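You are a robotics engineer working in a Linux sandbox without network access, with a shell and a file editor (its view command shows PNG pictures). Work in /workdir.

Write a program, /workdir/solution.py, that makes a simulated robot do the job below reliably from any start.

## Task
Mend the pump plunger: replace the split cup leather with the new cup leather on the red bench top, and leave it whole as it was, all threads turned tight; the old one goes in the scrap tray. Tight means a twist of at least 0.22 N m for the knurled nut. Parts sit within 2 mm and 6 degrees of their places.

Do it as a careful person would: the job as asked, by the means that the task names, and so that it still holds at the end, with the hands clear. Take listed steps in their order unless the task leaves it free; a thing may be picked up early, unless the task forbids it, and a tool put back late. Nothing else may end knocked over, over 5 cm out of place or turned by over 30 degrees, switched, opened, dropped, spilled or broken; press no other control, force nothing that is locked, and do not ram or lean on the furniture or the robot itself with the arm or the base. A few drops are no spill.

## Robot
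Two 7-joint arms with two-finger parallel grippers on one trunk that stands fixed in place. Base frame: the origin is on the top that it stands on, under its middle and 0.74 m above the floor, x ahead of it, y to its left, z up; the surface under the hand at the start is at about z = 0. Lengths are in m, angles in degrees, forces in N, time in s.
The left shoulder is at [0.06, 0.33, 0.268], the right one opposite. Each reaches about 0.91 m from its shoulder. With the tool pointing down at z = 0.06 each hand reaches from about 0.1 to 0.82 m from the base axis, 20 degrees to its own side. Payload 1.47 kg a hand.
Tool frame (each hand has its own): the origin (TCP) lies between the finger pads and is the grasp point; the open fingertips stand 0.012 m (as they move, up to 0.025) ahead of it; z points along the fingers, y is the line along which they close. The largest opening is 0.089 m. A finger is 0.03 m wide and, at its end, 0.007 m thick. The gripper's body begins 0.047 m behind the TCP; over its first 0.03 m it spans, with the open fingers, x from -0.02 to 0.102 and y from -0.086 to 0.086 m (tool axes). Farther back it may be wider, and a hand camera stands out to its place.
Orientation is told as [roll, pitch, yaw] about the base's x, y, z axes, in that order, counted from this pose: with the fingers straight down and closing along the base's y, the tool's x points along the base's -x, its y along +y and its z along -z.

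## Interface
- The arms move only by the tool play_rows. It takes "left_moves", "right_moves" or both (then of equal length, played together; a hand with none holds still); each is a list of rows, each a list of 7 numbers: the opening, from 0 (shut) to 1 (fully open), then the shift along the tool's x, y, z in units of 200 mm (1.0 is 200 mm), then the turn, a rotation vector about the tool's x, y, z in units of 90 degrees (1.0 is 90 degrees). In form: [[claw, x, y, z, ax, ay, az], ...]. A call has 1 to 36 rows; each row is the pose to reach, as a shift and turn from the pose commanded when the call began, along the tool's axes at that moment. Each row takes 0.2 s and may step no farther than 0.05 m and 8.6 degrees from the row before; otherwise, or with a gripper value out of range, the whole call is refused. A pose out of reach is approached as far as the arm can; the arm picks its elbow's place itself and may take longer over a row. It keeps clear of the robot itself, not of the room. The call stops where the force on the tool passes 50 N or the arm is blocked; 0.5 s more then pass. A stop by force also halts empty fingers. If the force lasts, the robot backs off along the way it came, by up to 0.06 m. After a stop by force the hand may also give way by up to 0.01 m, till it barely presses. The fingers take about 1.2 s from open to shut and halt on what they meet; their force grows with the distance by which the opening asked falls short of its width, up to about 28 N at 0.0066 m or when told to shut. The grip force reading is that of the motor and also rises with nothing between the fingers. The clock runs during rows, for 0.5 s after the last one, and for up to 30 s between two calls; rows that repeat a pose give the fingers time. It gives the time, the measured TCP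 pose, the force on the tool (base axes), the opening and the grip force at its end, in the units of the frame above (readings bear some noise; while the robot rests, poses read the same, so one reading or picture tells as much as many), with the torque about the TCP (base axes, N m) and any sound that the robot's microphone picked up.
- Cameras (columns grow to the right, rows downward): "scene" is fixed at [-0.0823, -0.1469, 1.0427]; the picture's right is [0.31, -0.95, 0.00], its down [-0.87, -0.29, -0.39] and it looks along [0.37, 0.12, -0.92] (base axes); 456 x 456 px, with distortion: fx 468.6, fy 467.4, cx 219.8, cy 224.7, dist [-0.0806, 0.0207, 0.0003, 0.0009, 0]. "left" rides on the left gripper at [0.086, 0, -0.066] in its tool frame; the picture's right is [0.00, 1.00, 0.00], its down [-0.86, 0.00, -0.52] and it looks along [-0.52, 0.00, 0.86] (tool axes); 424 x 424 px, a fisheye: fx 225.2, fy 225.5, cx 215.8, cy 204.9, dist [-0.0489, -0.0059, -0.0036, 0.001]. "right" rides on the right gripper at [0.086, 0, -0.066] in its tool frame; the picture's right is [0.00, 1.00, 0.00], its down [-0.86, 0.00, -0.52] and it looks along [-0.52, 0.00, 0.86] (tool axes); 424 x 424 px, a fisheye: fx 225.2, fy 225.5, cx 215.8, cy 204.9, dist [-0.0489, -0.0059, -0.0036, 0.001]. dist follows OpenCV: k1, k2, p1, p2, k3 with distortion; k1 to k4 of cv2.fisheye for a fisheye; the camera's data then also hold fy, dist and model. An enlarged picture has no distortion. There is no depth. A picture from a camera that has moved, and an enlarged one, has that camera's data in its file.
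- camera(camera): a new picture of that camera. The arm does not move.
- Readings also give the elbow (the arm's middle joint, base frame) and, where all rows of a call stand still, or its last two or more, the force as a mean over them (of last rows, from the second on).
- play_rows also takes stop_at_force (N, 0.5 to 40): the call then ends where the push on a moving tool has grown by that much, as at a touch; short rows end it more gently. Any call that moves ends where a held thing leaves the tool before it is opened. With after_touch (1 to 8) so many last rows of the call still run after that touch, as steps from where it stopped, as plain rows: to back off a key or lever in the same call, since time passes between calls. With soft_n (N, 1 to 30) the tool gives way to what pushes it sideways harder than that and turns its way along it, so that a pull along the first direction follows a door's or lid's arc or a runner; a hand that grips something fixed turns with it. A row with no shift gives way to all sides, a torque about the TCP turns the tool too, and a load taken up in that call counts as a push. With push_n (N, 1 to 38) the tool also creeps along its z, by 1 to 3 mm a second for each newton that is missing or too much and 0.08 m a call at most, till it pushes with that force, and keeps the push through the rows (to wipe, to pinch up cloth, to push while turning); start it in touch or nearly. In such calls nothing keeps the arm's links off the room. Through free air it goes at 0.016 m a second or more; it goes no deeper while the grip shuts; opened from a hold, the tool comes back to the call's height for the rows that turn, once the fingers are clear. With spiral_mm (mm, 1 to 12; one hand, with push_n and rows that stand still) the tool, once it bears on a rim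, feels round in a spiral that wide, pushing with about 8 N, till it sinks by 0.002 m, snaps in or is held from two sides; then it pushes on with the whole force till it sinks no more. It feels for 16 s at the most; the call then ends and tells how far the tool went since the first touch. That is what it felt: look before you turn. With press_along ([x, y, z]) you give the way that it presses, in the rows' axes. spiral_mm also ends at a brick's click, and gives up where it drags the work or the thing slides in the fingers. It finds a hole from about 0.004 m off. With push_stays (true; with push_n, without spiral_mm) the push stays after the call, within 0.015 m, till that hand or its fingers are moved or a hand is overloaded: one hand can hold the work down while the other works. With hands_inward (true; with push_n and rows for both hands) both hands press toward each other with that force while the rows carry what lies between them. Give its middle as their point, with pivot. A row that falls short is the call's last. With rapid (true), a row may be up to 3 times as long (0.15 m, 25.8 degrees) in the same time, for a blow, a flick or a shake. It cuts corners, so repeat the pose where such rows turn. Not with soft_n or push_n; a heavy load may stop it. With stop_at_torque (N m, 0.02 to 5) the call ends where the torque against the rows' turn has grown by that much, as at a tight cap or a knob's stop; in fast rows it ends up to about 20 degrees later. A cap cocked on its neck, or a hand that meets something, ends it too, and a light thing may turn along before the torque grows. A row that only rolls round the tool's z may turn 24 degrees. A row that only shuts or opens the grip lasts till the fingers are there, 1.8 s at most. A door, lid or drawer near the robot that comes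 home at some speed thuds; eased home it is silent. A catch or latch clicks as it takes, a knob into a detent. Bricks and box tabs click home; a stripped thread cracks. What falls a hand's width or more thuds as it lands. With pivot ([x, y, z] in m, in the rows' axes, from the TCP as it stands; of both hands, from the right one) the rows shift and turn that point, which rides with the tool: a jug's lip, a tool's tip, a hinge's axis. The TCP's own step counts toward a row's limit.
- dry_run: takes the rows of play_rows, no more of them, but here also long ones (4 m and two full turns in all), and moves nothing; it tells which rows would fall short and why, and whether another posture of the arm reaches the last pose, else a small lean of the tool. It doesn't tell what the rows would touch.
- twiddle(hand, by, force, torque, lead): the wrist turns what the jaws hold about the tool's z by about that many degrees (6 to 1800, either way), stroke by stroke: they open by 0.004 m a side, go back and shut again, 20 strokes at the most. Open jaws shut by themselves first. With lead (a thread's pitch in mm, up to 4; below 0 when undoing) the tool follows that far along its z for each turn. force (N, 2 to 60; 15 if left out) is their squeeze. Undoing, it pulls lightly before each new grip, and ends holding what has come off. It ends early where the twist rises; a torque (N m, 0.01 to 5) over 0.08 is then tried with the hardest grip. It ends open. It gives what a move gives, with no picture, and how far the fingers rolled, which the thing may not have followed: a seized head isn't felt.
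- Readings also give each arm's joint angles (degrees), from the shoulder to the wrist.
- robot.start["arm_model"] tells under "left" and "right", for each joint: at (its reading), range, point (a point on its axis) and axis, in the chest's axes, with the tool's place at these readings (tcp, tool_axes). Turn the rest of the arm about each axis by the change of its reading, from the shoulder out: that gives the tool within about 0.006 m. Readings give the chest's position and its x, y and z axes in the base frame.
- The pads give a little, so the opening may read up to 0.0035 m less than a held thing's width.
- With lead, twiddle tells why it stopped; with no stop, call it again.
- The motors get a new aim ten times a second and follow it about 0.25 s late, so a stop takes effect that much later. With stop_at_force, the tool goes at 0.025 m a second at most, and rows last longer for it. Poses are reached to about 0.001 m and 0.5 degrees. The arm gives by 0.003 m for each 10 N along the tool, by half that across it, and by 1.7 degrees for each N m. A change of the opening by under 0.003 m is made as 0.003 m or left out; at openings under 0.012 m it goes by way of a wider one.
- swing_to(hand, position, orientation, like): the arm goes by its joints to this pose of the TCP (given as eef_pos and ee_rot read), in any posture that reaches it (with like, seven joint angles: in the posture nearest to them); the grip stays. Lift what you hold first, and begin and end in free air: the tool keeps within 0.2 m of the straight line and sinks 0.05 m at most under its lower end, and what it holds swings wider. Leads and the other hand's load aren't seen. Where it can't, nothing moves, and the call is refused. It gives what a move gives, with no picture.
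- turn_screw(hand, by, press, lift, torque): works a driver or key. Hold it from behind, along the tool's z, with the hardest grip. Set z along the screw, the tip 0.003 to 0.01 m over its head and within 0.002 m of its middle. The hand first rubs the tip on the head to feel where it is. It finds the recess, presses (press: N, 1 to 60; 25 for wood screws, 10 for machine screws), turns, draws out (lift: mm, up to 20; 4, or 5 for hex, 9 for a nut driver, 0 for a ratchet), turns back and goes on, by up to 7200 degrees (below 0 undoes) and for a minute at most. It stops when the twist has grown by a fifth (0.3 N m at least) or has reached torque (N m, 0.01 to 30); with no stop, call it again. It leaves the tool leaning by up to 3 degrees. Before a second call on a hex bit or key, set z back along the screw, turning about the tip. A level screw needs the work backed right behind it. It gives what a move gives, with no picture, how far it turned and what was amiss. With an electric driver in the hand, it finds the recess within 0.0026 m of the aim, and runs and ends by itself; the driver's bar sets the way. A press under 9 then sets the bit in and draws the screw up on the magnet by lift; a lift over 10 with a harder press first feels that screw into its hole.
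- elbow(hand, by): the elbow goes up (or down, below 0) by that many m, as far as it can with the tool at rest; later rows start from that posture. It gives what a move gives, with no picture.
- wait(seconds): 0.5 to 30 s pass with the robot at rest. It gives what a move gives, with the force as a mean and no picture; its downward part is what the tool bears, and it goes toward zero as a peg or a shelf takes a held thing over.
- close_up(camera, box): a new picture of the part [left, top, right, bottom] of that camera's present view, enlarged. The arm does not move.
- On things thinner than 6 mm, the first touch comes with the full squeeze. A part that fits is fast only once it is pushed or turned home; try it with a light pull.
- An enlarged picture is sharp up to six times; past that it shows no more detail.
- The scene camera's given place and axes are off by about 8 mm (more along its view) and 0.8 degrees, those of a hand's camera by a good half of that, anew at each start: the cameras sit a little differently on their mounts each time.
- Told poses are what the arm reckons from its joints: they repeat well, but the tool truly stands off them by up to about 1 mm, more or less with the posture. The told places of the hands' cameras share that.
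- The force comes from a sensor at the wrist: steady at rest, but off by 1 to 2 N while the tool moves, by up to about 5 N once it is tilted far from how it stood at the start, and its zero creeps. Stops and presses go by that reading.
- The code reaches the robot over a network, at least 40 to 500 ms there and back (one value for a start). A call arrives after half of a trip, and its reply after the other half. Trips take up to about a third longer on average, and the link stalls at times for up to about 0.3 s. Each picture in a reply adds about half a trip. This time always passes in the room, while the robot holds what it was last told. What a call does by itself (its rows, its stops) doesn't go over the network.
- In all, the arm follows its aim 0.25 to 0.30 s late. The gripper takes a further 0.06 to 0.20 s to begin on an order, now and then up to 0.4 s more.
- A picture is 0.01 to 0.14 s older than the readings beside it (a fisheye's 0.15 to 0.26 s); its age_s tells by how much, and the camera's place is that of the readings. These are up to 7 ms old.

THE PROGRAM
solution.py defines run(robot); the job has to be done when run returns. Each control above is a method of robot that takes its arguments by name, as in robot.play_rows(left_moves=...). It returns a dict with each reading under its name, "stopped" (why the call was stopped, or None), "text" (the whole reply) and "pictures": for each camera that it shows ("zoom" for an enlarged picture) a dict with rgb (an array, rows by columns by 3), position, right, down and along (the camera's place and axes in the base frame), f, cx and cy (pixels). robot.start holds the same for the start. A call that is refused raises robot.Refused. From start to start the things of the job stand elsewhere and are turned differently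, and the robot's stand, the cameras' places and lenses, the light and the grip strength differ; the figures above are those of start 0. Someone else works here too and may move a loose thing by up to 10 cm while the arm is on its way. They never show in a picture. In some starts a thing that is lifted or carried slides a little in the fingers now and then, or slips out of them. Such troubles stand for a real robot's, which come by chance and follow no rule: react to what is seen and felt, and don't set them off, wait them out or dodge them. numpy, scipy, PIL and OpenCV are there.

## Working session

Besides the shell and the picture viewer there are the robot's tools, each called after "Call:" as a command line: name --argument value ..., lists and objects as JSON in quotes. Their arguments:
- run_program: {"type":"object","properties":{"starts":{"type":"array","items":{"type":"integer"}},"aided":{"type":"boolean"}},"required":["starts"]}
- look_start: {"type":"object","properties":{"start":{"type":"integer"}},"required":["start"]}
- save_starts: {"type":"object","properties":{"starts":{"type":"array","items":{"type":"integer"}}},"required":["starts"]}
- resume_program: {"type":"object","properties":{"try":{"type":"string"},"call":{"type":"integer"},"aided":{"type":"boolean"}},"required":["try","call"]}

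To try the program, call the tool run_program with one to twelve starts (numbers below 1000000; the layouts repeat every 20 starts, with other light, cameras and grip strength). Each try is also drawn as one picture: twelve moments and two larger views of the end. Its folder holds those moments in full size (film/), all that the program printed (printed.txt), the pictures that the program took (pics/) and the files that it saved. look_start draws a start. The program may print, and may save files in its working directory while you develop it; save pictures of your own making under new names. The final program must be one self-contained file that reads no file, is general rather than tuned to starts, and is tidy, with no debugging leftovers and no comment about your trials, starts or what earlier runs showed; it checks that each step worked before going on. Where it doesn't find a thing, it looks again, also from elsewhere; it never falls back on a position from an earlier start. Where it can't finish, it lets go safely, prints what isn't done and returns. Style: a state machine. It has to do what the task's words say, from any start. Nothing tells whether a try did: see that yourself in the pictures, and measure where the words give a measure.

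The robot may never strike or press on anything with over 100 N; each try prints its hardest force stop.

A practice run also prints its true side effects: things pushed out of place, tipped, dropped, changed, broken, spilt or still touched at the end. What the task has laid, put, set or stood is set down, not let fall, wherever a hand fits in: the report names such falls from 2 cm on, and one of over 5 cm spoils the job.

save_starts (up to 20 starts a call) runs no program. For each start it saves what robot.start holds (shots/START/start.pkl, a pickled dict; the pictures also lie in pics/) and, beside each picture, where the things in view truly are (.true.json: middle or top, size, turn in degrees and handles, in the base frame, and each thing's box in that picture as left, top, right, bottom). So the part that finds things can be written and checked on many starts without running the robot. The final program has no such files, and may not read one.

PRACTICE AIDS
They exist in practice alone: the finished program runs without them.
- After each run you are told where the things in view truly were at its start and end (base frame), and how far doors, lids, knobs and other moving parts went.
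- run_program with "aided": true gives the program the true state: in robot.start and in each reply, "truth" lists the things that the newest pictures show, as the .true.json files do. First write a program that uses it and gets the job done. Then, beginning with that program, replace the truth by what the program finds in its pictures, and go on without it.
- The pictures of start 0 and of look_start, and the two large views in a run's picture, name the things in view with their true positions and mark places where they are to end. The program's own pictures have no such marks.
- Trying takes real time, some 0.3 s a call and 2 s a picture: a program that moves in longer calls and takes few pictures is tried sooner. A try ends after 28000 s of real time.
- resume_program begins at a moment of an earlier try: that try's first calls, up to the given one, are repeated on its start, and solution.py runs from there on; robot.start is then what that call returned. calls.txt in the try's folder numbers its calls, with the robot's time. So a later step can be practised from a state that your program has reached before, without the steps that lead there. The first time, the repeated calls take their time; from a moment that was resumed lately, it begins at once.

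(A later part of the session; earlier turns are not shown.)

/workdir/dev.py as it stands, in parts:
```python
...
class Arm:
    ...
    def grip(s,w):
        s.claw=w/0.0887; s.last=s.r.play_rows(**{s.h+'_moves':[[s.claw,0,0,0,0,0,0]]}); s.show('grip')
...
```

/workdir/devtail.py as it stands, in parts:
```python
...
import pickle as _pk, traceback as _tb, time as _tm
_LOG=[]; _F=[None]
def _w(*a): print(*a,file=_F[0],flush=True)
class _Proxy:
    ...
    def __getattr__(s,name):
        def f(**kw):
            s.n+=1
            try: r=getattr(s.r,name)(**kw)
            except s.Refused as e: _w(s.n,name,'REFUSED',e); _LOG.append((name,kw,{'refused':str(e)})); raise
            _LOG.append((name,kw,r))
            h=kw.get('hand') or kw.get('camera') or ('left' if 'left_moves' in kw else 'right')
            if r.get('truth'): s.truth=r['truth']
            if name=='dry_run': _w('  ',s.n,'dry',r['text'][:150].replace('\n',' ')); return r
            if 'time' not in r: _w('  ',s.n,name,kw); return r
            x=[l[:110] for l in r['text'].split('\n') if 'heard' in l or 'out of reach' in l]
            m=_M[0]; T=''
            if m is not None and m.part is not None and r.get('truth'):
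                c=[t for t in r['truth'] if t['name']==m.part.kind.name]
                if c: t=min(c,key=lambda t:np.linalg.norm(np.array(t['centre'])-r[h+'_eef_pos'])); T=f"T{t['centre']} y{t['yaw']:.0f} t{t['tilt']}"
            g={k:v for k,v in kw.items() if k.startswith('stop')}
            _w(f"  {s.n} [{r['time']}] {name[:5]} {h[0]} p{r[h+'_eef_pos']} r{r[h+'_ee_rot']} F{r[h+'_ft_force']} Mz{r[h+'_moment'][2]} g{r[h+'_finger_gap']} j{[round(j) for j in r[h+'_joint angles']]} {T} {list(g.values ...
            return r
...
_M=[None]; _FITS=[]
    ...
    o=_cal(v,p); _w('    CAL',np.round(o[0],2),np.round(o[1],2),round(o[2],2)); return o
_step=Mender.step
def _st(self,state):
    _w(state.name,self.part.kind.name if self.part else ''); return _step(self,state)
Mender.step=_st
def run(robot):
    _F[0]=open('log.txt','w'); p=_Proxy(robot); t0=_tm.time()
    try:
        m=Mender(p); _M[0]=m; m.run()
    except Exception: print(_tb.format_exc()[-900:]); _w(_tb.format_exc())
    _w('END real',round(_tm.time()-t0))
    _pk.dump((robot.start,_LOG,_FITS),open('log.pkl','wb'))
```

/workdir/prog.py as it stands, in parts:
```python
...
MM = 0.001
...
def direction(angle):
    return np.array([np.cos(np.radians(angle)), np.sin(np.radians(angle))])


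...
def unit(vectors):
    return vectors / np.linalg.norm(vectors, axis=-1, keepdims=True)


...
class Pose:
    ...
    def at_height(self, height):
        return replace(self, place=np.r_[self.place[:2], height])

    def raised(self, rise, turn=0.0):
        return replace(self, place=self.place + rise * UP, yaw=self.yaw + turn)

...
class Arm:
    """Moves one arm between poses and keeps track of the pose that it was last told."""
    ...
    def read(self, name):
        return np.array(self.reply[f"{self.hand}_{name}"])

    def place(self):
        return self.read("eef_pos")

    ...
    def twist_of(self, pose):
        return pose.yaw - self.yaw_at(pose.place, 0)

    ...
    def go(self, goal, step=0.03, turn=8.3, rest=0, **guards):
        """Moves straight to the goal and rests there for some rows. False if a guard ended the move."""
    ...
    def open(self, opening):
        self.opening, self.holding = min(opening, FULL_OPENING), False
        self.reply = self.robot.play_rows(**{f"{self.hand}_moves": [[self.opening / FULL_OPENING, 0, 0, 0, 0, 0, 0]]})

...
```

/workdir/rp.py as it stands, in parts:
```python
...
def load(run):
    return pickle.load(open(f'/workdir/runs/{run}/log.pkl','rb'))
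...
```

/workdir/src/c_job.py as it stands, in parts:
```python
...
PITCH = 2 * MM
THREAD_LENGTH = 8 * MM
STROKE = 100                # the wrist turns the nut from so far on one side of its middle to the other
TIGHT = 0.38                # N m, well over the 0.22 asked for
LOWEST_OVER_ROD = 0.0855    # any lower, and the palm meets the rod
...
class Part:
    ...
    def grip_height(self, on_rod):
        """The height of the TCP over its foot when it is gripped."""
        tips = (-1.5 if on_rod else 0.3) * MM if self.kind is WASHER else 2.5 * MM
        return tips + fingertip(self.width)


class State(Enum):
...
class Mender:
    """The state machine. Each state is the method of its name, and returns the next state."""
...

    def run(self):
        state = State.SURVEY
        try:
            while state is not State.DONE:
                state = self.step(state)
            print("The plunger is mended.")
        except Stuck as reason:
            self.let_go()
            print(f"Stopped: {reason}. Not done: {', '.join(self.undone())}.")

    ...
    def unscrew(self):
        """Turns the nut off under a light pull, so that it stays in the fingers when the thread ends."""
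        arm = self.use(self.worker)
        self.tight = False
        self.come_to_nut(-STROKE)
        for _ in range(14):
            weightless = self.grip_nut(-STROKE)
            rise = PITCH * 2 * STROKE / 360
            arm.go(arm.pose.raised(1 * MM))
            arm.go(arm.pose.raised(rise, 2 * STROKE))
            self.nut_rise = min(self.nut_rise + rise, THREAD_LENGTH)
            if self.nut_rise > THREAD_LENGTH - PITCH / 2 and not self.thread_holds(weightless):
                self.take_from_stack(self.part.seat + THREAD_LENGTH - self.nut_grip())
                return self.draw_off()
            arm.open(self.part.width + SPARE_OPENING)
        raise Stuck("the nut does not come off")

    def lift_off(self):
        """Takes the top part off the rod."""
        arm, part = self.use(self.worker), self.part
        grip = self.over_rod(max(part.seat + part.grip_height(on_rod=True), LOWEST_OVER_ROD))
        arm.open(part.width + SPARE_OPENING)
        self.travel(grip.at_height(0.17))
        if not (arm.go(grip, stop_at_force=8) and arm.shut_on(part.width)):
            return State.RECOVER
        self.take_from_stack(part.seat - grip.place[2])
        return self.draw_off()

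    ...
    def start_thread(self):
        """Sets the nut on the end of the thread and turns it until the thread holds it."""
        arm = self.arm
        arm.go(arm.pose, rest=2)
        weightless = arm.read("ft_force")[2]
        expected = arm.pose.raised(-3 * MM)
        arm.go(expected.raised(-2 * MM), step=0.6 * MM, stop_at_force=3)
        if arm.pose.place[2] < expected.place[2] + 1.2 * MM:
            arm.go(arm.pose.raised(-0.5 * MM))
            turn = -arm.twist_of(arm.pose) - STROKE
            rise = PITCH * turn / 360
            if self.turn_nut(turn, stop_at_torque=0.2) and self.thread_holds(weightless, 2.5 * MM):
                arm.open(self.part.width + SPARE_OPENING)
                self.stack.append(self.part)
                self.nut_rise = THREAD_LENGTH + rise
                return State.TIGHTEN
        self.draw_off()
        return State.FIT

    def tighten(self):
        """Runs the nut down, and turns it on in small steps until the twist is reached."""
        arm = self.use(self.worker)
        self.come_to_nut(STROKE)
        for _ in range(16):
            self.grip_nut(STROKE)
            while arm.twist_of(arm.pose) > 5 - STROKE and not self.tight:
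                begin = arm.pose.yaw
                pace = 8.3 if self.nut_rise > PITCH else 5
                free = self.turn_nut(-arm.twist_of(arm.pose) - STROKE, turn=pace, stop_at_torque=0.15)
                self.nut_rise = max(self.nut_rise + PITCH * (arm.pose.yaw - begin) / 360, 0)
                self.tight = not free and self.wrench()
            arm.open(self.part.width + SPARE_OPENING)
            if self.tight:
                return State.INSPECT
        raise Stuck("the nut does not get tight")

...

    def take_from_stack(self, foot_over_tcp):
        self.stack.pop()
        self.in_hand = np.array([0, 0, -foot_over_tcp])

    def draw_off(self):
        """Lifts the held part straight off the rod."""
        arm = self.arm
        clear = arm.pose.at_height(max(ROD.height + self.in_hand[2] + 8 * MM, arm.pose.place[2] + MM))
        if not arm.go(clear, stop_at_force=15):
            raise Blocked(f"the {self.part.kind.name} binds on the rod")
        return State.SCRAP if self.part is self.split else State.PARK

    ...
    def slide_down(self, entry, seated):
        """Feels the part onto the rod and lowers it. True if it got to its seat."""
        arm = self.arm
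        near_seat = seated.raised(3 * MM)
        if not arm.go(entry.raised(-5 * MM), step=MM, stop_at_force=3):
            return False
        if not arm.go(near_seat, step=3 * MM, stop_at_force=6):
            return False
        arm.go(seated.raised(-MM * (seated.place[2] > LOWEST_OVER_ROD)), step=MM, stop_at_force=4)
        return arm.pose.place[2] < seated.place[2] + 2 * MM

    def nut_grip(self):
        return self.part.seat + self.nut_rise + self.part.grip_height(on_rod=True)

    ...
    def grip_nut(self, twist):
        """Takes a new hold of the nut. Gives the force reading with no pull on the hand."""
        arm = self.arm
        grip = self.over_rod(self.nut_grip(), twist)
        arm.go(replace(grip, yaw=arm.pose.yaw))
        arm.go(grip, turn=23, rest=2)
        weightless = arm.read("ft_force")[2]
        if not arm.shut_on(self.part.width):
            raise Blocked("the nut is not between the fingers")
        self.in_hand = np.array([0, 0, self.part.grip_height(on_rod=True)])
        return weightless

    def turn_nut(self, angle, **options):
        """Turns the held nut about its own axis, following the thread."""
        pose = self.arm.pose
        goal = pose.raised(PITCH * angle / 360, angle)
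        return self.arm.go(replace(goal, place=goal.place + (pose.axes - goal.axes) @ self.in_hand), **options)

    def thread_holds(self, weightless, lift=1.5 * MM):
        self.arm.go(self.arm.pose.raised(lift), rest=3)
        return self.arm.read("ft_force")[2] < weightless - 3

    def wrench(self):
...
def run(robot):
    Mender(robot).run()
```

View /workdir/tmp/a.png

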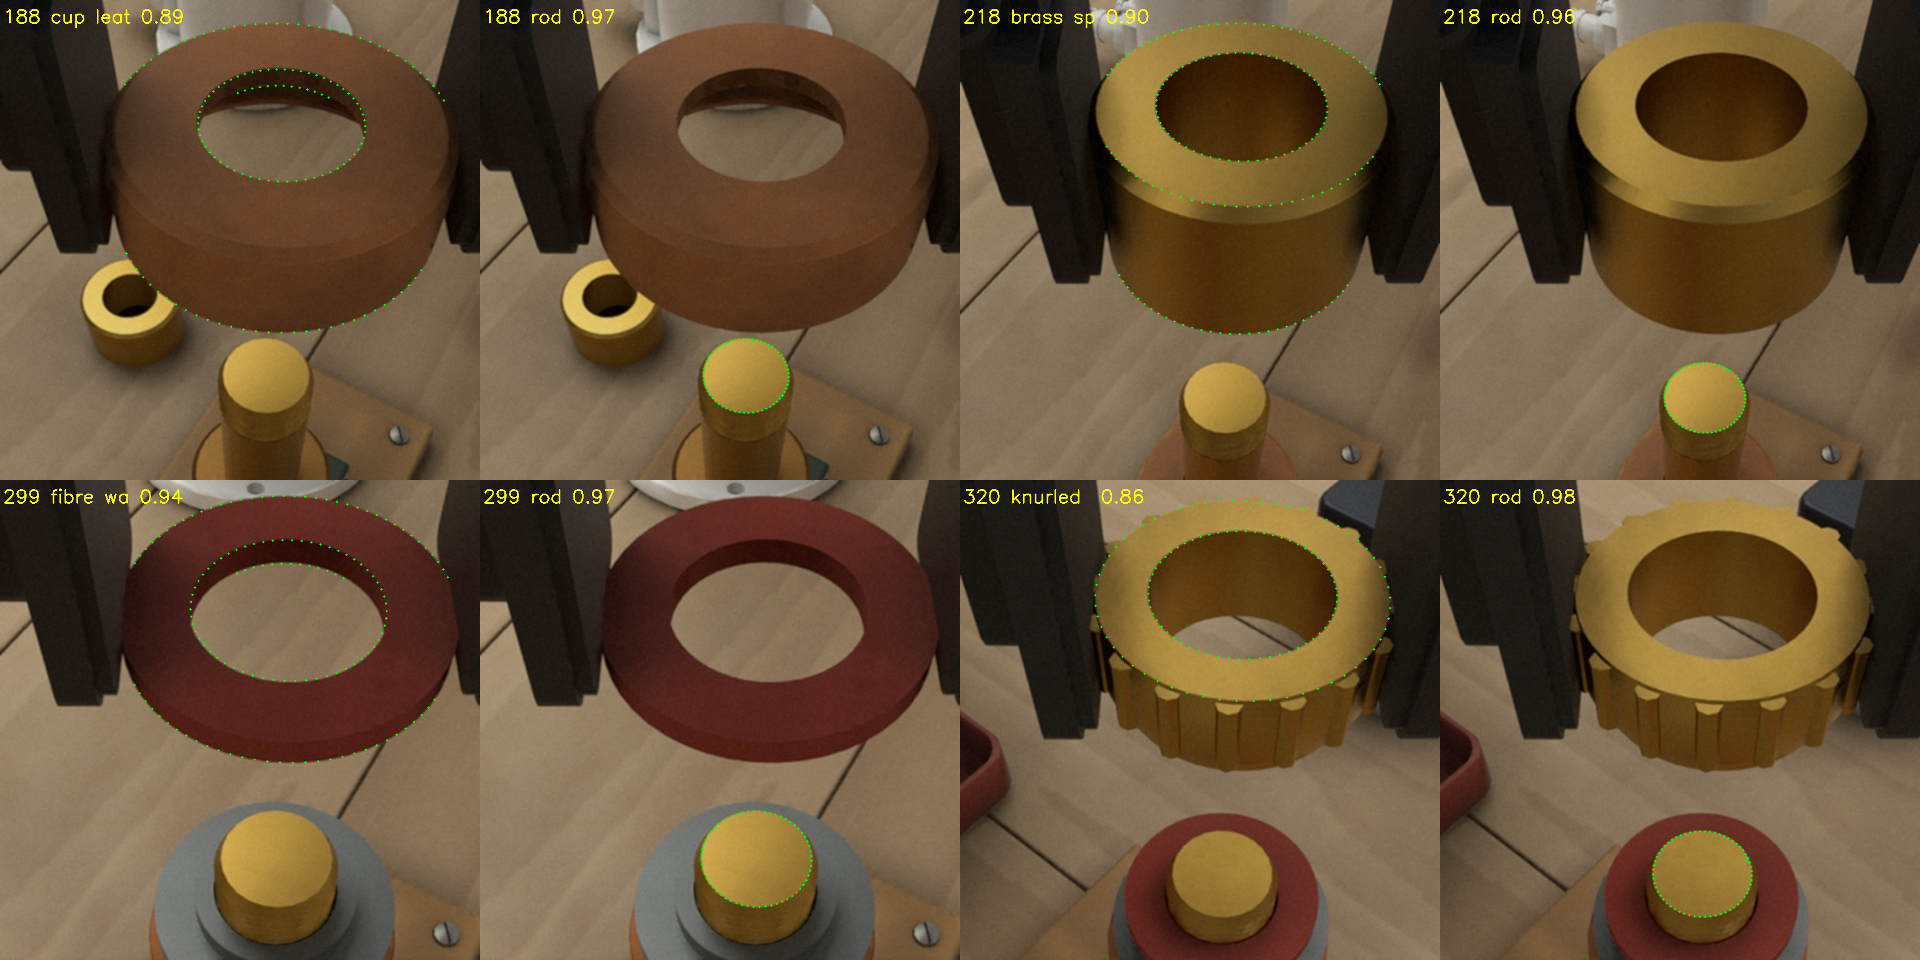

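```bash
cd /workdir && python - <<'EOF'
s=open('src/c_job.py').read()
def rep(a,b):
    global s
    assert s.count(a)==1,(s.count(a),a); s=s.replace(a,b)
rep('''            weightless = self.grip_nut(-STROKE)
            rise = PITCH * 2 * STROKE / 360
            arm.go(arm.pose.raised(1 * MM))
            arm.go(arm.pose.raised(rise, 2 * STROKE))
            self.nut_rise = min(self.nut_rise + rise, THREAD_LENGTH)
            if self.nut_rise > THREAD_LENGTH - PITCH / 2 and not self.thread_holds(weightless):
                self.take_from_stack(self.part.seat + THREAD_LENGTH - self.nut_grip())
                return self.draw_off()
''','''            self.grip_nut(-STROKE)
            rise = PITCH * 2 * STROKE / 360
            arm.go(arm.pose.raised(rise + 0.5 * MM))
            arm.go(arm.pose.raised(0, 2 * STROKE), turn=ROLL)
            self.nut_rise = min(self.nut_rise + rise, THREAD_LENGTH)
            if self.nut_rise == THREAD_LENGTH and not self.thread_holds():
                self.stack.pop()
                return self.draw_off()
''')
rep('''        self.take_from_stack(part.seat - grip.place[2])
        return''','''        self.stack.pop()
        self.in_hand = np.array([0, 0, grip.place[2] - part.seat])
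        return''')
rep('''    def take_from_stack(self, foot_over_tcp):
        self.stack.pop()
        self.in_hand = np.array([0, 0, -foot_over_tcp])

''','')
rep('''        arm.go(arm.pose, rest=2)
        weightless = arm.read("ft_force")[2]
        expected''','''        expected''')
rep("self.thread_holds(weightless, 2.5 * MM):","self.thread_holds():")
rep('''        """Takes a new hold of the nut. Gives the force reading with no pull on the hand."""''','''        """Takes a new hold of the nut."""''')
rep('''        arm.go(grip, turn=23, rest=2)
        weightless = arm.read("ft_force")[2]
''','''        arm.go(grip, turn=ROLL)
''')
rep('''        self.in_hand = np.array([0, 0, self.part.grip_height(on_rod=True)])
        return weightless
''','''        self.in_hand = np.array([0, 0, self.part.grip_height(on_rod=True)])
''')
rep('''    def thread_holds(self, weightless, lift=1.5 * MM):
        self.arm.go(self.arm.pose.raised(lift), rest=3)
        return self.arm.read("ft_force")[2] < weightless - 3
''','''    def thread_holds(self):
        """Tries the held nut with a light pull."""
        return not self.arm.go(self.arm.pose.raised(6 * MM), step=MM, stop_at_force=6)
''')
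rep('''                begin = arm.pose.yaw
                pace = 8.3 if self.nut_rise > PITCH else 5
                free = self.turn_nut(-arm.twist_of(arm.pose) - STROKE, turn=pace, stop_at_torque=0.15)
''','''                begin, angle = arm.pose.yaw, -arm.twist_of(arm.pose) - STROKE
                if self.nut_rise > PITCH:
                    arm.go(arm.pose.raised(PITCH * angle / 720))
                    free = arm.go(arm.pose.raised(0, angle), turn=ROLL, stop_at_torque=0.15)
                else:
                    free = self.turn_nut(angle, turn=5, stop_at_torque=0.15)
''')
rep('''STROKE = 100 ''','''ROLL = 23                   # the turn in a row that only rolls the wrist
STROKE = 100 ''')
rep('''        near_seat = seated.raised(3 * MM)
        if not arm.go(entry.raised(-5 * MM), step=MM, stop_at_force=3):
            return False
        if not arm.go(near_seat, step=3 * MM, stop_at_force=6):
            return False
        arm.go(seated.raised(-MM * (seated.place[2] > LOWEST_OVER_ROD)), step=MM, stop_at_force=4)
        return arm.pose.place[2] < seated.place[2] + 2 * MM
''','''        stages = ((entry.place[2] - 5 * MM, MM, 3), (seated.place[2] + 3 * MM, 2 * MM, 5),
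                  (max(seated.place[2] - MM, LOWEST_OVER_ROD), MM, 4))
        for angle in (0, 180, 90, 270, 45, 225, None):
            all(arm.go(arm.pose.at_height(height), step=step, stop_at_force=force)
                for height, step, force in stages if height < arm.pose.place[2])
            if arm.pose.place[2] < seated.place[2] + 2 * MM:
                return True
            if angle is not None:
                arm.go(replace(entry, place=np.r_[entry.place[:2] + MM * direction(angle), arm.pose.place[2] + 3 * MM]))
        return False
''')
open('src/c_job.py','w').write(s)

d=open('devtail.py').read()
d=d.replace('''_step=Mender.step
def _st(self,state):
    _w(state.name,self.part.kind.name if self.part else ''); return _step(self,state)
''','''_go=Arm.go
def _g(self,goal,*a,**k):
    o=_go(self,goal,*a,**k); e=(self.place()-self.pose.place)*1e3; r=unit(self.pose.place[:2]-self.shoulder)
    _F[0].seek(_F[0].tell()-1); _w(f" E r{e[:2]@r:.1f} t{e[1]*r[0]-e[0]*r[1]:.1f} z{e[2]:.1f}"); return o
Arm.go=_g
_STATES={}
_CL={c.__name__:c for c in (Part,Kind,Pose,Arm,View,State)}
class _P(_pk.Pickler):
    def persistent_id(s,o):
        if isinstance(o,_Proxy): return 'robot'
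        if isinstance(o,Kind): return 'K'+[n for n,v in globals().items() if v is o][0]
        if isinstance(o,type) and o.__name__ in _CL and _CL[o.__name__] is o: return 'C'+o.__name__
class _U(_pk.Unpickler):
    def persistent_load(s,p): return s.robot if p=='robot' else globals()[p[1:]]
def _dump(m,state):
    import io; b=io.BytesIO()
    keep=[(a,a.reply) for a in m.arms]
    for a in m.arms: a.reply={k:v for k,v in a.reply.items() if k not in('pictures','arm_model','truth')}
    _P(b).dump((state.name,{k:v for k,v in m.__dict__.items() if k!='visits'})); _STATES[m.robot.n]=b.getvalue()
    for a,r in keep: a.reply=r
_step=Mender.step
def _st(self,state):
    _w(state.name,self.part.kind.name if self.part else '','@',self.robot.n); _dump(self,state); return _step(self,state)
''')
d=d.replace('''        m=Mender(p); _M[0]=m; m.run()
''','''        if _RESUME:
            import io,zlib,base64
            u=_U(io.BytesIO(zlib.decompress(base64.b64decode(_RESUME)))); u.robot=p; name,dd=u.load()
            m=Mender.__new__(Mender); m.__dict__.update(dd); m.visits={}; _M[0]=m; p.n=0
            if _HOOK: _HOOK(m,State[name])
            else: m.run(State[name])
        else:
            m=Mender(p); _M[0]=m; m.run()
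''')
d=d.replace("_LOG=[];","_RESUME=None; _HOOK=None; _LOG=[];")
d+='''    import zlib; open('states.pkl','wb').write(zlib.compress(_pk.dumps(_STATES)))
'''
d=d.replace("{(r['stopped'] or '')[15:85]}","{'STOP'+r['stopped'][14:18] if 'as far along' in (r['stopped'] or '') else (r['stopped'] or '')[:110]}").replace("{name[:5]} ","{'' if name=='play_rows' else name[:5]} ")
open('devtail.py','w').write(d)
s=open('src/c_job.py').read()
rep('''    def run(self):
        state = State.SURVEY
''','''    def run(self, state=State.SURVEY):
''')
open('src/c_job.py','w').write(s)
EOF
cat > build.sh <<'EOF'
#!/bin/bash
# ./build.sh [final | resume RUN CALL [hook.py]]
cd /workdir; cat src/a_vision.py src/b_arm.py src/c_job.py > prog.py
if [ "$1" = final ]; then cp prog.py solution.py; else cat prog.py devtail.py > solution.py; fi
if [ "$1" = resume ]; then python - <<PY >> solution.py
import pickle,zlib,base64
S=pickle.loads(zlib.decompress(open('runs/$2/states.pkl','rb').read()))
print('_RESUME=',base64.b64encode(zlib.compress(S[$3])))
PY
[ -n "$4" ] && cat $4 >> solution.py; fi
if [ "$1" = hook ]; then cat $2 >> solution.py; fi
python -c "import ast;ast.parse(open('solution.py').read())"; python -m pyflakes prog.py 2>/dev/null
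EOF
./build.sh; grep -n "dry_run" runs/019_start1028/calls.txt | head -3; tail -3 runs/019_start1028/calls.txt
```

```text
94:94 181.6 s dry_run
107:107 203.2 s dry_run
120:120 226.3 s dry_run
337 564.5 s play_rows
338 565.8 s play_rows
339 568.3 s play_rows
```

Call:
run_program --starts '[1021,1023,1026,1029]' --aided true

```text
start 1021: the program ran to its end; ended at 544 s after 374 calls; force stops 0; side effects: none; picture: runs/020_start1021/film.png
truly, at the start (base frame, m): cup leather middle [0.357, 0.334, 0.008], turned -137.0 degrees; brass spacer middle [0.332, 0.163, 0.085], turned -135.0 degrees; cup leather middle [0.332, 0.163, 0.094], turned -135.0 degrees; iron follower middle [0.332, 0.163, 0.109], turned -135.0 degrees; fibre washer middle [0.332, 0.163, 0.119], turned -135.0 degrees; knurled nut middle [0.332, 0.163, 0.129], turned -135.0 degrees; split cup leather middle [0.332, 0.163, 0.064], turned -135.0 degrees; plunger scrap top [0.198, 0.014, 0.004], turned -135.0 degrees; plunger leaflet middle [0.57, 0.08, 0.133], turned -120.0 degrees; scrap tray middle [0.198, 0.014, 0.014], turned -135.0 degrees
truly, at the end (base frame, m): cup leather middle [0.332, 0.163, 0.064], turned -171.0 degrees; brass spacer middle [0.332, 0.163, 0.085], turned -116.0 degrees; cup leather middle [0.333, 0.163, 0.094], turned -134.0 degrees; iron follower middle [0.332, 0.163, 0.11], turned -136.0 degrees; fibre washer middle [0.33, 0.158, 0.127], turned -152.0 degrees; knurled nut middle [0.373, 0.064, 0.008], turned -112.0 degrees; split cup leather middle [0.198, 0.017, 0.012], turned -146.0 degrees; plunger scrap top [0.198, 0.014, 0.004], turned -135.0 degrees; scrap tray middle [0.198, 0.014, 0.014], turned -135.0 degrees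; plunger leaflet middle [0.57, 0.08, 0.133], turned -120.0 degrees
The brass spacer left the fingers.
The fibre washer left the fingers.
Stopped: the fibre washer is not to be found. Not done: the plunger is not put together with the new leather, the nut is not known to be tight.

start 1023: the program ran to its end; ended at 152 s after 83 calls; force stops 0; side effects: none; picture: runs/020_start1023/film.png
truly, at the start (base frame, m): cup leather middle [0.193, 0.142, 0.008], turned -172.0 degrees; brass spacer middle [0.17, 0.0, 0.085], turned -90.0 degrees; cup leather middle [0.17, 0.0, 0.094], turned -90.0 degrees; iron follower middle [0.17, 0.0, 0.109], turned -90.0 degrees; fibre washer middle [0.17, 0.0, 0.119], turned -90.0 degrees; knurled nut middle [0.17, 0.0, 0.129], turned -90.0 degrees; split cup leather middle [0.17, 0.0, 0.064], turned -90.0 degrees; plunger scrap top [0.18, -0.2, 0.004], turned -90.0 degrees; plunger leaflet middle [0.49, 0.012, 0.133], turned -105.0 degrees; scrap tray middle [0.18, -0.2, 0.014], turned -90.0 degrees
truly, at the end (base frame, m): cup leather middle [0.193, 0.142, 0.008], turned -172.0 degrees; brass spacer middle [0.17, 0.0, 0.085], turned -90.0 degrees; cup leather middle [0.17, 0.0, 0.094], turned -90.0 degrees; iron follower middle [0.17, 0.0, 0.109], turned -90.0 degrees; fibre washer middle [0.17, 0.0, 0.119], turned -90.0 degrees; knurled nut middle [0.17, 0.0, 0.129], turned -90.0 degrees; split cup leather middle [0.17, 0.0, 0.064], turned -90.0 degrees; plunger scrap top [0.18, -0.2, 0.004], turned -90.0 degrees; scrap tray middle [0.18, -0.2, 0.014], turned -90.0 degrees; plunger leaflet middle [0.49, 0.012, 0.133], turned -105.0 degrees
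CALIBRATE was hindered: there is no clear way
CALIBRATE was hindered: there is no clear way
CALIBRATE was hindered: there is no clear way
Stopped: the step SURVEY keeps failing. Not done: the split leather is not in the tray, the plunger is not put together with the new leather, the nut is not known to be tight.

start 1026: the program ran to its end; ended at 738 s after 435 calls; force stops 0; side effects: none; picture: runs/020_start1026/film.png
truly, at the start (base frame, m): cup leather middle [0.221, 0.094, 0.008], turned -147.0 degrees; brass spacer middle [0.27, -0.1, 0.085], turned -90.0 degrees; cup leather middle [0.27, -0.1, 0.094], turned -90.0 degrees; iron follower middle [0.27, -0.1, 0.109], turned -90.0 degrees; fibre washer middle [0.27, -0.1, 0.119], turned -90.0 degrees; knurled nut middle [0.27, -0.1, 0.129], turned -90.0 degrees; split cup leather middle [0.27, -0.1, 0.064], turned -90.0 degrees; plunger scrap top [0.28, -0.3, 0.004], turned -90.0 degrees; plunger leaflet middle [0.522, 0.047, 0.133], turned -106.0 degrees; scrap tray middle [0.28, -0.3, 0.014], turned -90.0 degrees
truly, at the end (base frame, m): cup leather middle [0.27, -0.1, 0.064], turned -148.0 degrees; brass spacer middle [0.27, -0.1, 0.085], turned -90.0 degrees; cup leather middle [0.271, -0.1, 0.094], turned -89.0 degrees; iron follower middle [0.271, -0.1, 0.109], turned -88.0 degrees; fibre washer middle [0.27, -0.1, 0.119], turned -87.0 degrees; knurled nut middle [0.27, -0.1, 0.129], turned 68.0 degrees; split cup leather middle [0.281, -0.301, 0.012], turned -140.0 degrees; plunger scrap top [0.28, -0.3, 0.004], turned -90.0 degrees; scrap tray middle [0.28, -0.3, 0.014], turned -90.0 degrees; plunger leaflet middle [0.522, 0.047, 0.133], turned -106.0 degrees
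TIGHTEN was hindered: stopped in row 6 (right hand): the torque grew by the amount asked; the commanded pose is now the measured one
TIGHTEN was hindered: stopped in row 3 (right hand): the torque grew by the amount asked; the commanded pose is now the measured one
TIGHTEN was hindered: stopped in row 3 (right hand): the torque grew by the amount asked; the commanded pose is now the measured one
TIGHTEN was hindered: stopped in row 4 (right hand): the torque grew by the amount asked; the commanded pose is now the measured one
TIGHTEN was hindered: stopped in row 4 (right hand): the torque grew by the amount asked; the commanded pose is now the measured one
TIGHTEN was hindered: stopped in row 4 (right hand): the torque grew by the amount asked; the commanded pose is now the measured one
TIGHTEN was hindered: stopped in row 3 (right hand): the torque grew by the amount asked; the commanded pose is now the measured one
TIGHTEN was hindered: stopped in row 5 (right hand): the torque grew by the amount asked; the commanded pose is now the measured one
Stopped: the step DECIDE keeps failing. Not done: the nut is not known to be tight.

start 1029: the program ran to its end; ended at 735 s after 435 calls; force stops 0; side effects: none; picture: runs/020_start1029/film.png
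truly, at the start (base frame, m): cup leather middle [0.149, 0.081, 0.008], turned -130.0 degrees; brass spacer middle [0.262, -0.092, 0.085], turned -45.0 degrees; cup leather middle [0.262, -0.092, 0.094], turned -45.0 degrees; iron follower middle [0.262, -0.092, 0.109], turned -45.0 degrees; fibre washer middle [0.262, -0.092, 0.119], turned -45.0 degrees; knurled nut middle [0.262, -0.092, 0.129], turned -45.0 degrees; split cup leather middle [0.262, -0.092, 0.064], turned -45.0 degrees; plunger scrap top [0.41, -0.226, 0.004], turned -45.0 degrees; plunger leaflet middle [0.462, 0.025, 0.133], turned -55.0 degrees; scrap tray middle [0.41, -0.226, 0.014], turned -45.0 degrees
truly, at the end (base frame, m): cup leather middle [0.262, -0.092, 0.064], turned -97.0 degrees; brass spacer middle [0.262, -0.091, 0.085], turned -50.0 degrees; cup leather middle [0.261, -0.091, 0.094], turned -125.0 degrees; iron follower middle [0.262, -0.091, 0.109], turned -46.0 degrees; fibre washer middle [0.262, -0.091, 0.119], turned -46.0 degrees; knurled nut middle [0.262, -0.092, 0.129], turned 47.0 degrees; split cup leather middle [0.41, -0.225, 0.012], turned -65.0 degrees; plunger scrap top [0.41, -0.226, 0.004], turned -45.0 degrees; plunger leaflet middle [0.462, 0.025, 0.133], turned -55.0 degrees; scrap tray middle [0.41, -0.226, 0.014], turned -45.0 degrees
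The knurled nut left the fingers.
The knurled nut left the fingers.
TIGHTEN was hindered: stopped in row 7 (right hand): the torque grew by the amount asked; the commanded pose is now the measured one
TIGHTEN was hindered: stopped in row 2 (right hand): the torque grew by the amount asked; the commanded pose is now the measured one
TIGHTEN was hindered: stopped in row 2 (right hand): the torque grew by the amount asked; the commanded pose is now the measured one
TIGHTEN was hindered: stopped in row 2 (right hand): the torque grew by the amount asked; the commanded pose is now the measured one
TIGHTEN was hindered: stopped in row 2 (right hand): the torque grew by the amount asked; the commanded pose is now the measured one
TIGHTEN was hindered: stopped in row 2 (right hand): the torque grew by the amount asked; the commanded pose is now the measured one
TIGHTEN was hindered: stopped in row 2 (right hand): the torque grew by the amount asked; the commanded pose is now the measured one
Stopped: the step DECIDE keeps failing. Not done: the nut is not known to be tight.
```

```bash
cd /workdir; tail -qn1 runs/02[0-3]*/log.txt
```

```text
END real 956
END real 225
END real 1288
END real 1239
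```

```bash
cd /workdir && cat > lg.sh <<'EOF'
#!/bin/bash
# lg.sh RUN FROM TO  (call numbers)
awk -v a=$2 -v b=$3 '{ if ($1 ~ /^[0-9]+$/) n=$1; if (n>=a && n<=b) print }' /workdir/runs/$1/log.txt | sed 's/ j\[[^]]*\]//; s/, /,/g; s/  */ /g' | cut -c1-${4:-190}
EOF
chmod +x lg.sh; grep -E '^[A-Z]' runs/020_start1021/log.txt | grep -v DECIDE | tr '\n' ';'; echo; grep -n "left the\|heard" runs/020_start102[19]/log.txt | cut -c1-330
```

```text
SURVEY  @ 0;CALIBRATE  @ 9;UNSCREW knurled nut @ 40;PARK knurled nut @ 93;LIFT_OFF fibre washer @ 100;PARK fibre washer @ 106;LIFT_OFF iron follower @ 114;PARK iron follower @ 120;LIFT_OFF cup leather @ 127;PARK cup leather @ 133;LIFT_OFF brass spacer @ 140;PARK brass spacer @ 146;LIFT_OFF split cup leather @ 153;SCRAP split cup leather @ 159;FETCH cup leather @ 171;FIT cup leather @ 182;FETCH brass spacer @ 193;FIT brass spacer @ 203;SEARCH brass spacer @ 204;FETCH brass spacer @ 211;FIT brass spacer @ 221;FETCH cup leather @ 232;FIT cup leather @ 242;FETCH iron follower @ 253;FIT iron follower @ 263;FETCH fibre washer @ 274;FIT fibre washer @ 284;SEARCH fibre washer @ 290;END real 956;
runs/020_start1021/log.txt:244:  204 [345.0]  l p[0.5115, 0.3059, 0.2147] r[0.1, -0.1, -143.0] F[0.1, 0.0, -0.5] Mz0.01 g0.0264 j[4, -2, -1, 122, 0, 60, 40] T[0.514, 0.304, 0.013] y-58 t0  stopped in row 6 (left hand): the held thing left the tool; the commanded pose is now the measured one ['heard: thud']
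runs/020_start1021/log.txt:356:  290 [469.2]  l p[0.3326, 0.1636, 0.167] r[-0.2, 0.0, 148.6] F[0.2, -0.3, -0.5] Mz0.01 g0.0096 j[20, -26, 11, 152, 6, 54, -5] T[0.329, 0.157, 0.127] y-152 t37  stopped in row 1 (left hand): the held thing left the tool; the commanded pose is now the measured one 
runs/020_start1029/log.txt:109:  95 [162.2]  r p[0.1607, -0.0122, 0.164] r[0.4, 0.3, -138.0] F[0.4, 0.3, 0.2] Mz0.0 g0.0032 j[50, -24, 23, 150, 11, 53, 22] T[0.154, -0.028, 0.008] y26 t0  stopped in row 13 (right hand): the held thing left the tool; the commanded pose is now the measured one ['heard: thud']
runs/020_start1029/log.txt:369:  304 [512.2]  r p[0.1532, -0.0288, 0.0561] r[0.0, 0.0, -137.2] F[0.5, 0.6, 0.0] Mz0.0 g0.004 j[39, -11, 36, 160, 13, 30, 20] T[0.157, -0.031, 0.008] y24 t0  stopped in row 2 (right hand): the held thing left the tool; the commanded pose is now the measured one 
```

View /workdir/runs/020_start1021/film.png

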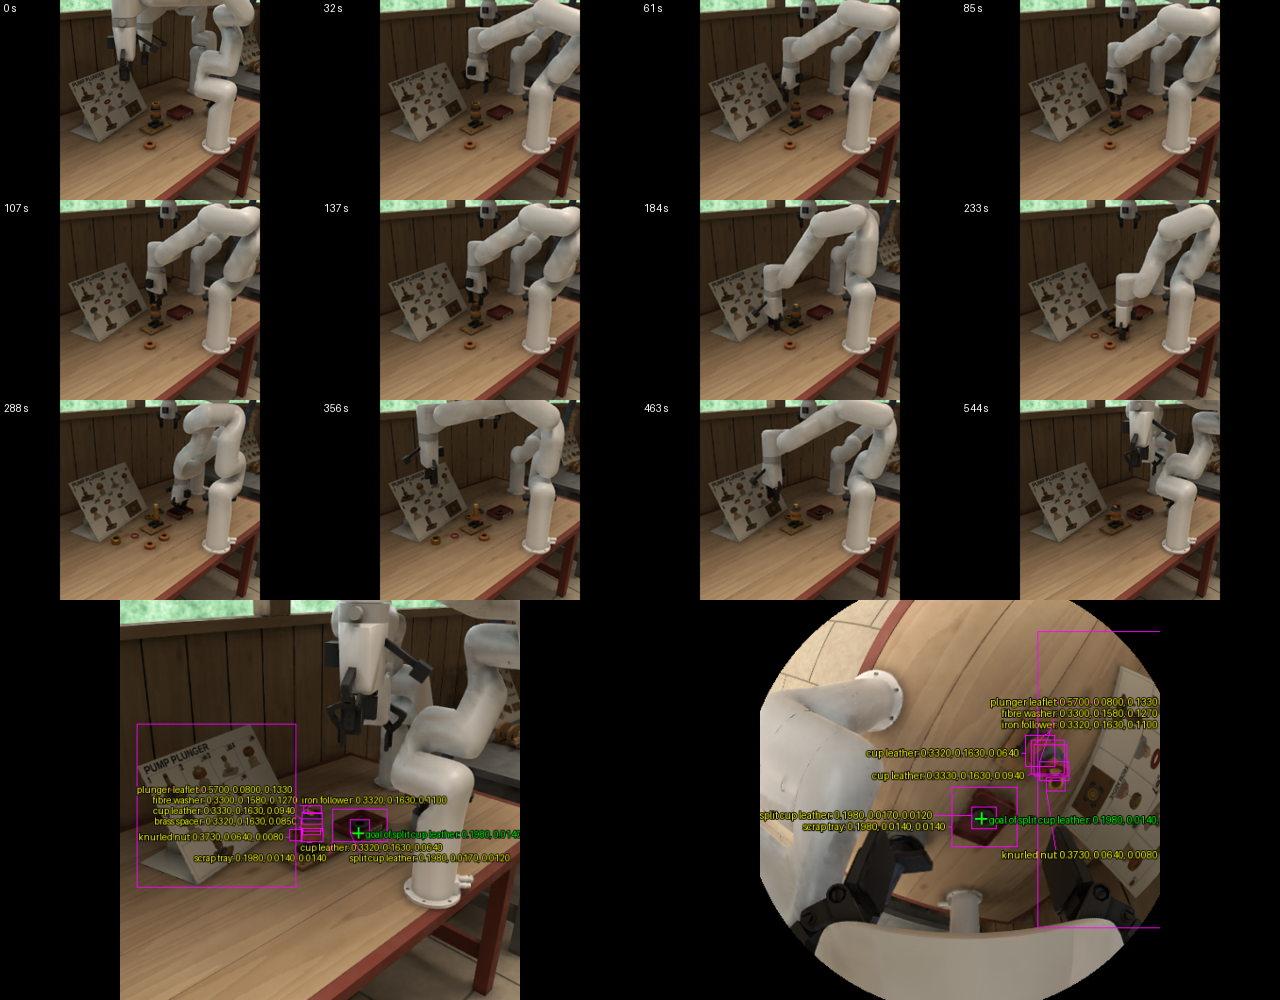

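```bash
cd /workdir && ./lg.sh 020_start1021 199 232; echo ......; ./lg.sh 020_start1021 280 298
```

```text
 199 close_up {'camera': 'left','box': [162,166,278,282]}
 FIT fit_standing brass spacer [512.58,304.38,0.41,-0.05,-0.13] exp [512.2,303.8,0.0] match 0.92
 200 [337.6] l p[0.5115,0.3062,0.0555] r[0.0,-0.2,-143.0] F[-0.1,0.3,-0.2] Mz0.01 g0.0608 T[0.513,0.304,0.013] y-67 t0 E r-1.2 t1.8 z-0.3
 201 [339.5] l p[0.5111,0.3058,0.0254] r[0.0,-0.2,-143.0] F[-0.2,0.1,-0.4] Mz0.01 g0.0608 T[0.513,0.304,0.013] y-67 t0 [6] E r-1.6 t1.3 z-0.4
 202 [341.6] l p[0.5112,0.3053,0.0254] r[0.1,-0.2,-143.0] F[0.2,-0.2,-0.4] Mz-0.01 g0.0444 T[0.512,0.306,0.013] y-66 t0 
 203 [342.7] l p[0.5109,0.3053,0.0549] r[0.1,-0.2,-143.0] F[-0.2,0.0,-2.7] Mz0.0 g0.0444 T[0.511,0.306,0.043] y-66 t0 E r-1.7 t0.8 z-0.9
FIT brass spacer @ 203
 204 [345.0] l p[0.5115,0.3059,0.2147] r[0.1,-0.1,-143.0] F[0.1,0.0,-0.5] Mz0.01 g0.0264 T[0.514,0.304,0.013] y-58 t0 stopped in row 6 (left hand): the held thing left the tool; the commande
SEARCH brass spacer @ 204
 205 [347.1] l p[0.5114,0.3059,0.2145] r[0.0,-0.1,-143.0] F[0.2,0.0,-0.6] Mz0.01 g0.0888 T[0.514,0.304,0.013] y-58 t0 
 206 dry every row is in reach
 207 [348.9] l p[0.511,0.3062,0.3203] r[0.1,0.0,-142.9] F[-0.7,0.2,-0.4] Mz0.01 g0.0888 T[0.514,0.304,0.013] y-58 t0 E r-0.5 t0.3 z0.3
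 208 [350.6] l p[0.5115,0.3062,0.3204] r[0.0,-0.2,176.7] F[0.1,0.1,-0.6] Mz0.02 g0.0888 T[0.514,0.304,0.013] y-58 t0 E r-0.0 t0.3 z0.4
 209 [351.5] l p[0.5116,0.3062,0.3203] r[0.0,-0.2,176.9] F[0.0,0.3,-0.5] Mz0.01 g0.0888 T[0.514,0.304,0.013] y-58 t0 E r0.1 t0.3 z0.3
 210 camera {'camera': 'left'}
 211 close_up {'camera': 'left','box': [178,97,250,169]}
 FIT fit_standing brass spacer [513.13,305.64,-0.01,-0.16,-0.08] exp [514.0,308.0,0.0] match 0.95
DECIDE brass spacer @ 211
FETCH brass spacer @ 211
 212 dry every row is in reach
 213 [354.0] l p[0.5116,0.3062,0.3202] r[0.0,-0.2,176.9] F[0.0,0.3,-0.6] Mz0.01 g0.0608 T[0.514,0.304,0.013] y-58 t0 
 214 [355.6] l p[0.5127,0.3051,0.3201] r[0.0,-0.1,-153.2] F[-0.4,0.2,-0.1] Mz0.01 g0.0608 T[0.514,0.304,0.013] y-58 t0 E r-0.4 t-0.6 z0.1
 215 [358.1] l p[0.5133,0.3057,0.0709] r[0.1,-0.2,-153.4] F[-0.4,0.1,-0.4] Mz0.02 g0.0608 T[0.514,0.304,0.013] y-58 t0 E r0.2 t0.1 z0.1
 216 [359.2] l p[0.513,0.3058,0.0708] r[0.1,-0.2,-153.4] F[-0.3,0.0,-0.4] Mz0.01 g0.0608 T[0.514,0.304,0.013] y-58 t0 E r-0.1 t0.2 z0.0
 217 close_up {'camera': 'left','box': [161,168,273,280]}
 FIT fit_standing brass spacer [513.48,304.44,0.37,-0.07,-0.11] exp [513.1,305.6,0.0] match 0.93
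 218 [360.6] l p[0.5133,0.3048,0.0557] r[0.1,-0.2,-152.9] F[-0.3,0.0,-0.6] Mz0.02 g0.0608 T[0.514,0.304,0.013] y-58 t0 E r-0.2 t0.4 z-0.1
 219 [362.5] l p[0.5136,0.305,0.0262] r[0.1,-0.2,-152.9] F[0.1,0.2,-0.4] Mz0.02 g0.0608 T[0.514,0.304,0.013] y-58 t0 [6] E r0.1 t0.6 z0.4
 220 [364.6] l p[0.5134,0.3049,0.0259] r[0.1,-0.1,-152.9] F[0.3,0.1,-0.4] Mz0.0 g0.0448 T[0.514,0.305,0.013] y-58 t0 
 221 [365.8] l p[0.513,0.3048,0.0559] r[0.1,-0.2,-152.9] F[0.0,-0.2,-2.9] Mz0.01 g0.0448 T[0.513,0.305,0.043] y-58 t0 E r-0.5 t0.3 z0.1
FIT brass spacer @ 221
 222 [367.7] l p[0.5127,0.3046,0.2146] r[0.0,-0.2,-152.8] F[0.5,-0.3,-3.4] Mz0.01 g0.0448 T[0.513,0.304,0.202] y-58 t0 E r-0.8 t0.1 z-0.4
 223 [370.2] l p[0.3321,0.1638,0.2152] r[0.1,0.0,148.7] F[0.2,0.3,-2.7] Mz0.01 g0.0448 T[0.332,0.163,0.203] y-116 t0 E r-0.0 t-0.0 z0.2
 224 [371.3] l p[0.3324,0.1641,0.2151] r[0.1,-0.1,148.7] F[-0.1,0.4,-2.9] Mz0.02 g0.0448 T[0.332,0.163,0.203] y-116 t0 E r0.1 t0.4 z0.1
 225 close_up {'camera': 'left','box': [142,173,286,317]}
 FIT fit_held brass spacer [332.41,164.21,190.3,-0.11,-0.02] exp [332.3,164.1,189.3] match 0.89
 FIT fit_standing rod [332.12,163.84,0.05,0.03,-0.02] exp [332.2,163.8,0.0] match 0.94
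 226 [373.1] l p[0.332,0.1642,0.1672] r[0.1,-0.1,148.7] F[0.1,0.3,-3.0] Mz0.01 g0.0448 T[0.332,0.164,0.155] y-116 t0 E r-0.3 t0.4 z0.4
 227 [374.5] l p[0.3316,0.1634,0.1567] r[0.1,-0.1,148.7] F[-0.2,0.3,-2.8] Mz0.01 g0.0448 T[0.332,0.163,0.145] y-116 t0 E r-0.4 t-0.3 z-0.1
 228 [376.8] l p[0.3322,0.1633,0.1502] r[0.1,-0.1,148.7] F[-0.1,-0.2,-2.9] Mz0.01 g0.0448 T[0.332,0.163,0.138] y-116 t0 [3] E r0.1 t-0.1 z0.4
 229 [382.6] l p[0.3321,0.1635,0.0995] r[0.1,-0.1,148.7] F[0.2,0.4,-2.7] Mz0.01 g0.0448 T[0.332,0.163,0.087] y-116 t0 [5] E r-0.1 t0.0 z-0.3
 230 [384.6] l p[0.3317,0.1635,0.0975] r[0.1,-0.1,148.7] F[-0.3,0.2,-2.6] Mz0.01 g0.0448 T[0.332,0.163,0.085] y-116 t0 [4] STOP 5 ( E r-0.4 t-0.2 z0.0
 231 [385.9] l p[0.3318,0.1634,0.0976] r[0.1,-0.1,148.7] F[-0.3,0.2,-0.4] Mz0.01 g0.0616 T[0.332,0.163,0.085] y-116 t0 
 232 [387.3] l p[0.3316,0.1638,0.1702] r[0.1,0.0,148.7] F[0.0,0.4,-0.8] Mz0.01 g0.0616 T[0.332,0.163,0.085] y-116 t0 E r-0.5 t-0.2 z0.2
DECIDE brass spacer @ 232
FETCH cup leather @ 232
......
 280 close_up {'camera': 'left','box': [166,157,268,259]}
 FIT fit_standing fibre washer [431.93,244.56,0.12,0.1,0.02] exp [432.2,243.8,0.0] match 0.95
 281 [456.2] l p[0.4316,0.2451,0.0536] r[0.0,-0.2,-143.0] F[0.0,0.1,-0.2] Mz0.0 g0.0588 T[0.432,0.244,0.002] y-68 t0 E r-0.4 t0.5 z-0.2
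 282 [458.2] l p[0.4312,0.2451,0.0238] r[0.1,-0.2,-143.1] F[0.2,0.0,-0.5] Mz0.01 g0.0588 T[0.432,0.244,0.002] y-68 t0 [6] E r-0.8 t0.4 z-0.0
 283 [460.3] l p[0.4318,0.2445,0.0242] r[0.1,-0.1,-143.0] F[-0.5,-0.4,2.2] Mz0.0 g0.0416 T[0.432,0.245,0.002] y-68 t0 
 284 [461.2] l p[0.4318,0.2445,0.0535] r[0.1,-0.1,-143.0] F[0.4,-0.1,-0.6] Mz0.0 g0.0416 T[0.433,0.244,0.031] y-68 t0 E r-0.1 t-0.1 z-0.3
FIT fibre washer @ 284
 285 [463.2] l p[0.4317,0.2443,0.2154] r[0.0,-0.1,-142.9] F[0.3,-0.2,-0.8] Mz0.01 g0.0416 T[0.432,0.244,0.193] y-68 t0 E r-0.2 t-0.3 z0.4
 286 [465.7] l p[0.3321,0.1638,0.2148] r[-0.2,0.0,148.7] F[0.0,-0.1,-1.2] Mz0.0 g0.0416 T[0.332,0.163,0.193] y-136 t0 E r-0.0 t-0.0 z-0.2
 287 [466.9] l p[0.332,0.1638,0.2145] r[-0.2,0.0,148.6] F[0.1,0.2,-0.5] Mz0.01 g0.0416 T[0.332,0.163,0.193] y-136 t0 E r-0.1 t-0.1 z-0.5
 288 close_up {'camera': 'left','box': [157,175,271,289]}
 FIT fit_held fibre washer [331.69,164.42,190.26,0.4,-0.55] exp [332.0,163.9,190.7] match 0.75
 FIT fit_standing rod [332.02,163.87,0.14,0.09,-0.06] exp [332.2,163.8,0.0] match 0.97
 289 [468.7] l p[0.3322,0.1637,0.1655] r[-0.1,-0.1,148.6] F[0.0,0.3,-1.0] Mz0.01 g0.0308 T[0.33,0.158,0.128] y-149 t33 E r-0.4 t0.2 z-0.7
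 290 [469.2] l p[0.3326,0.1636,0.167] r[-0.2,0.0,148.6] F[0.2,-0.3,-0.5] Mz0.01 g0.0096 T[0.329,0.157,0.127] y-152 t37 stopped in row 1 (left hand): the held thing left the tool; the command
SEARCH fibre washer @ 290
 291 [471.4] l p[0.3326,0.1635,0.1667] r[-0.1,0.0,148.6] F[0.3,-0.1,-0.7] Mz0.01 g0.0884 T[0.33,0.158,0.127] y-152 t37 
 292 [472.3] l p[0.3325,0.1637,0.1698] r[-0.1,0.0,148.6] F[0.1,0.0,-0.4] Mz0.01 g0.0884 T[0.33,0.158,0.127] y-152 t37 E r-0.1 t0.0 z-0.2
 293 [473.2] l p[0.3325,0.1637,0.1697] r[-0.1,0.0,148.6] F[0.1,0.0,-0.3] Mz0.01 g0.0884 T[0.33,0.158,0.127] y-152 t37 E r0.4 t0.1 z-0.3
 294 [474.4] l p[0.3325,0.1637,0.1697] r[-0.1,0.0,148.6] F[0.1,-0.1,-0.4] Mz0.0 g0.0884 T[0.33,0.158,0.127] y-152 t37 E r0.4 t0.1 z-0.3
 295 close_up {'camera': 'left','box': [166,175,262,271]}
 FIT fit_standing fibre washer [329.27,162.19,113.79,0.03,0.02] exp [332.2,163.8,117.0] match 0.22
 296 dry every row is in reach
 297 [476.7] l p[0.332,0.1638,0.3198] r[0.0,0.1,148.6] F[0.1,-0.5,-0.3] Mz0.0 g0.0884 T[0.33,0.158,0.127] y-152 t37 E r-0.1 t-0.1 z-0.2
 298 [477.7] l p[0.3328,0.1642,0.3198] r[0.1,0.0,148.6] F[-0.1,0.1,-0.5] Mz0.01 g0.0884 T[0.33,0.158,0.127] y-152 t37 E r-0.1 t0.6 z-0.2
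```

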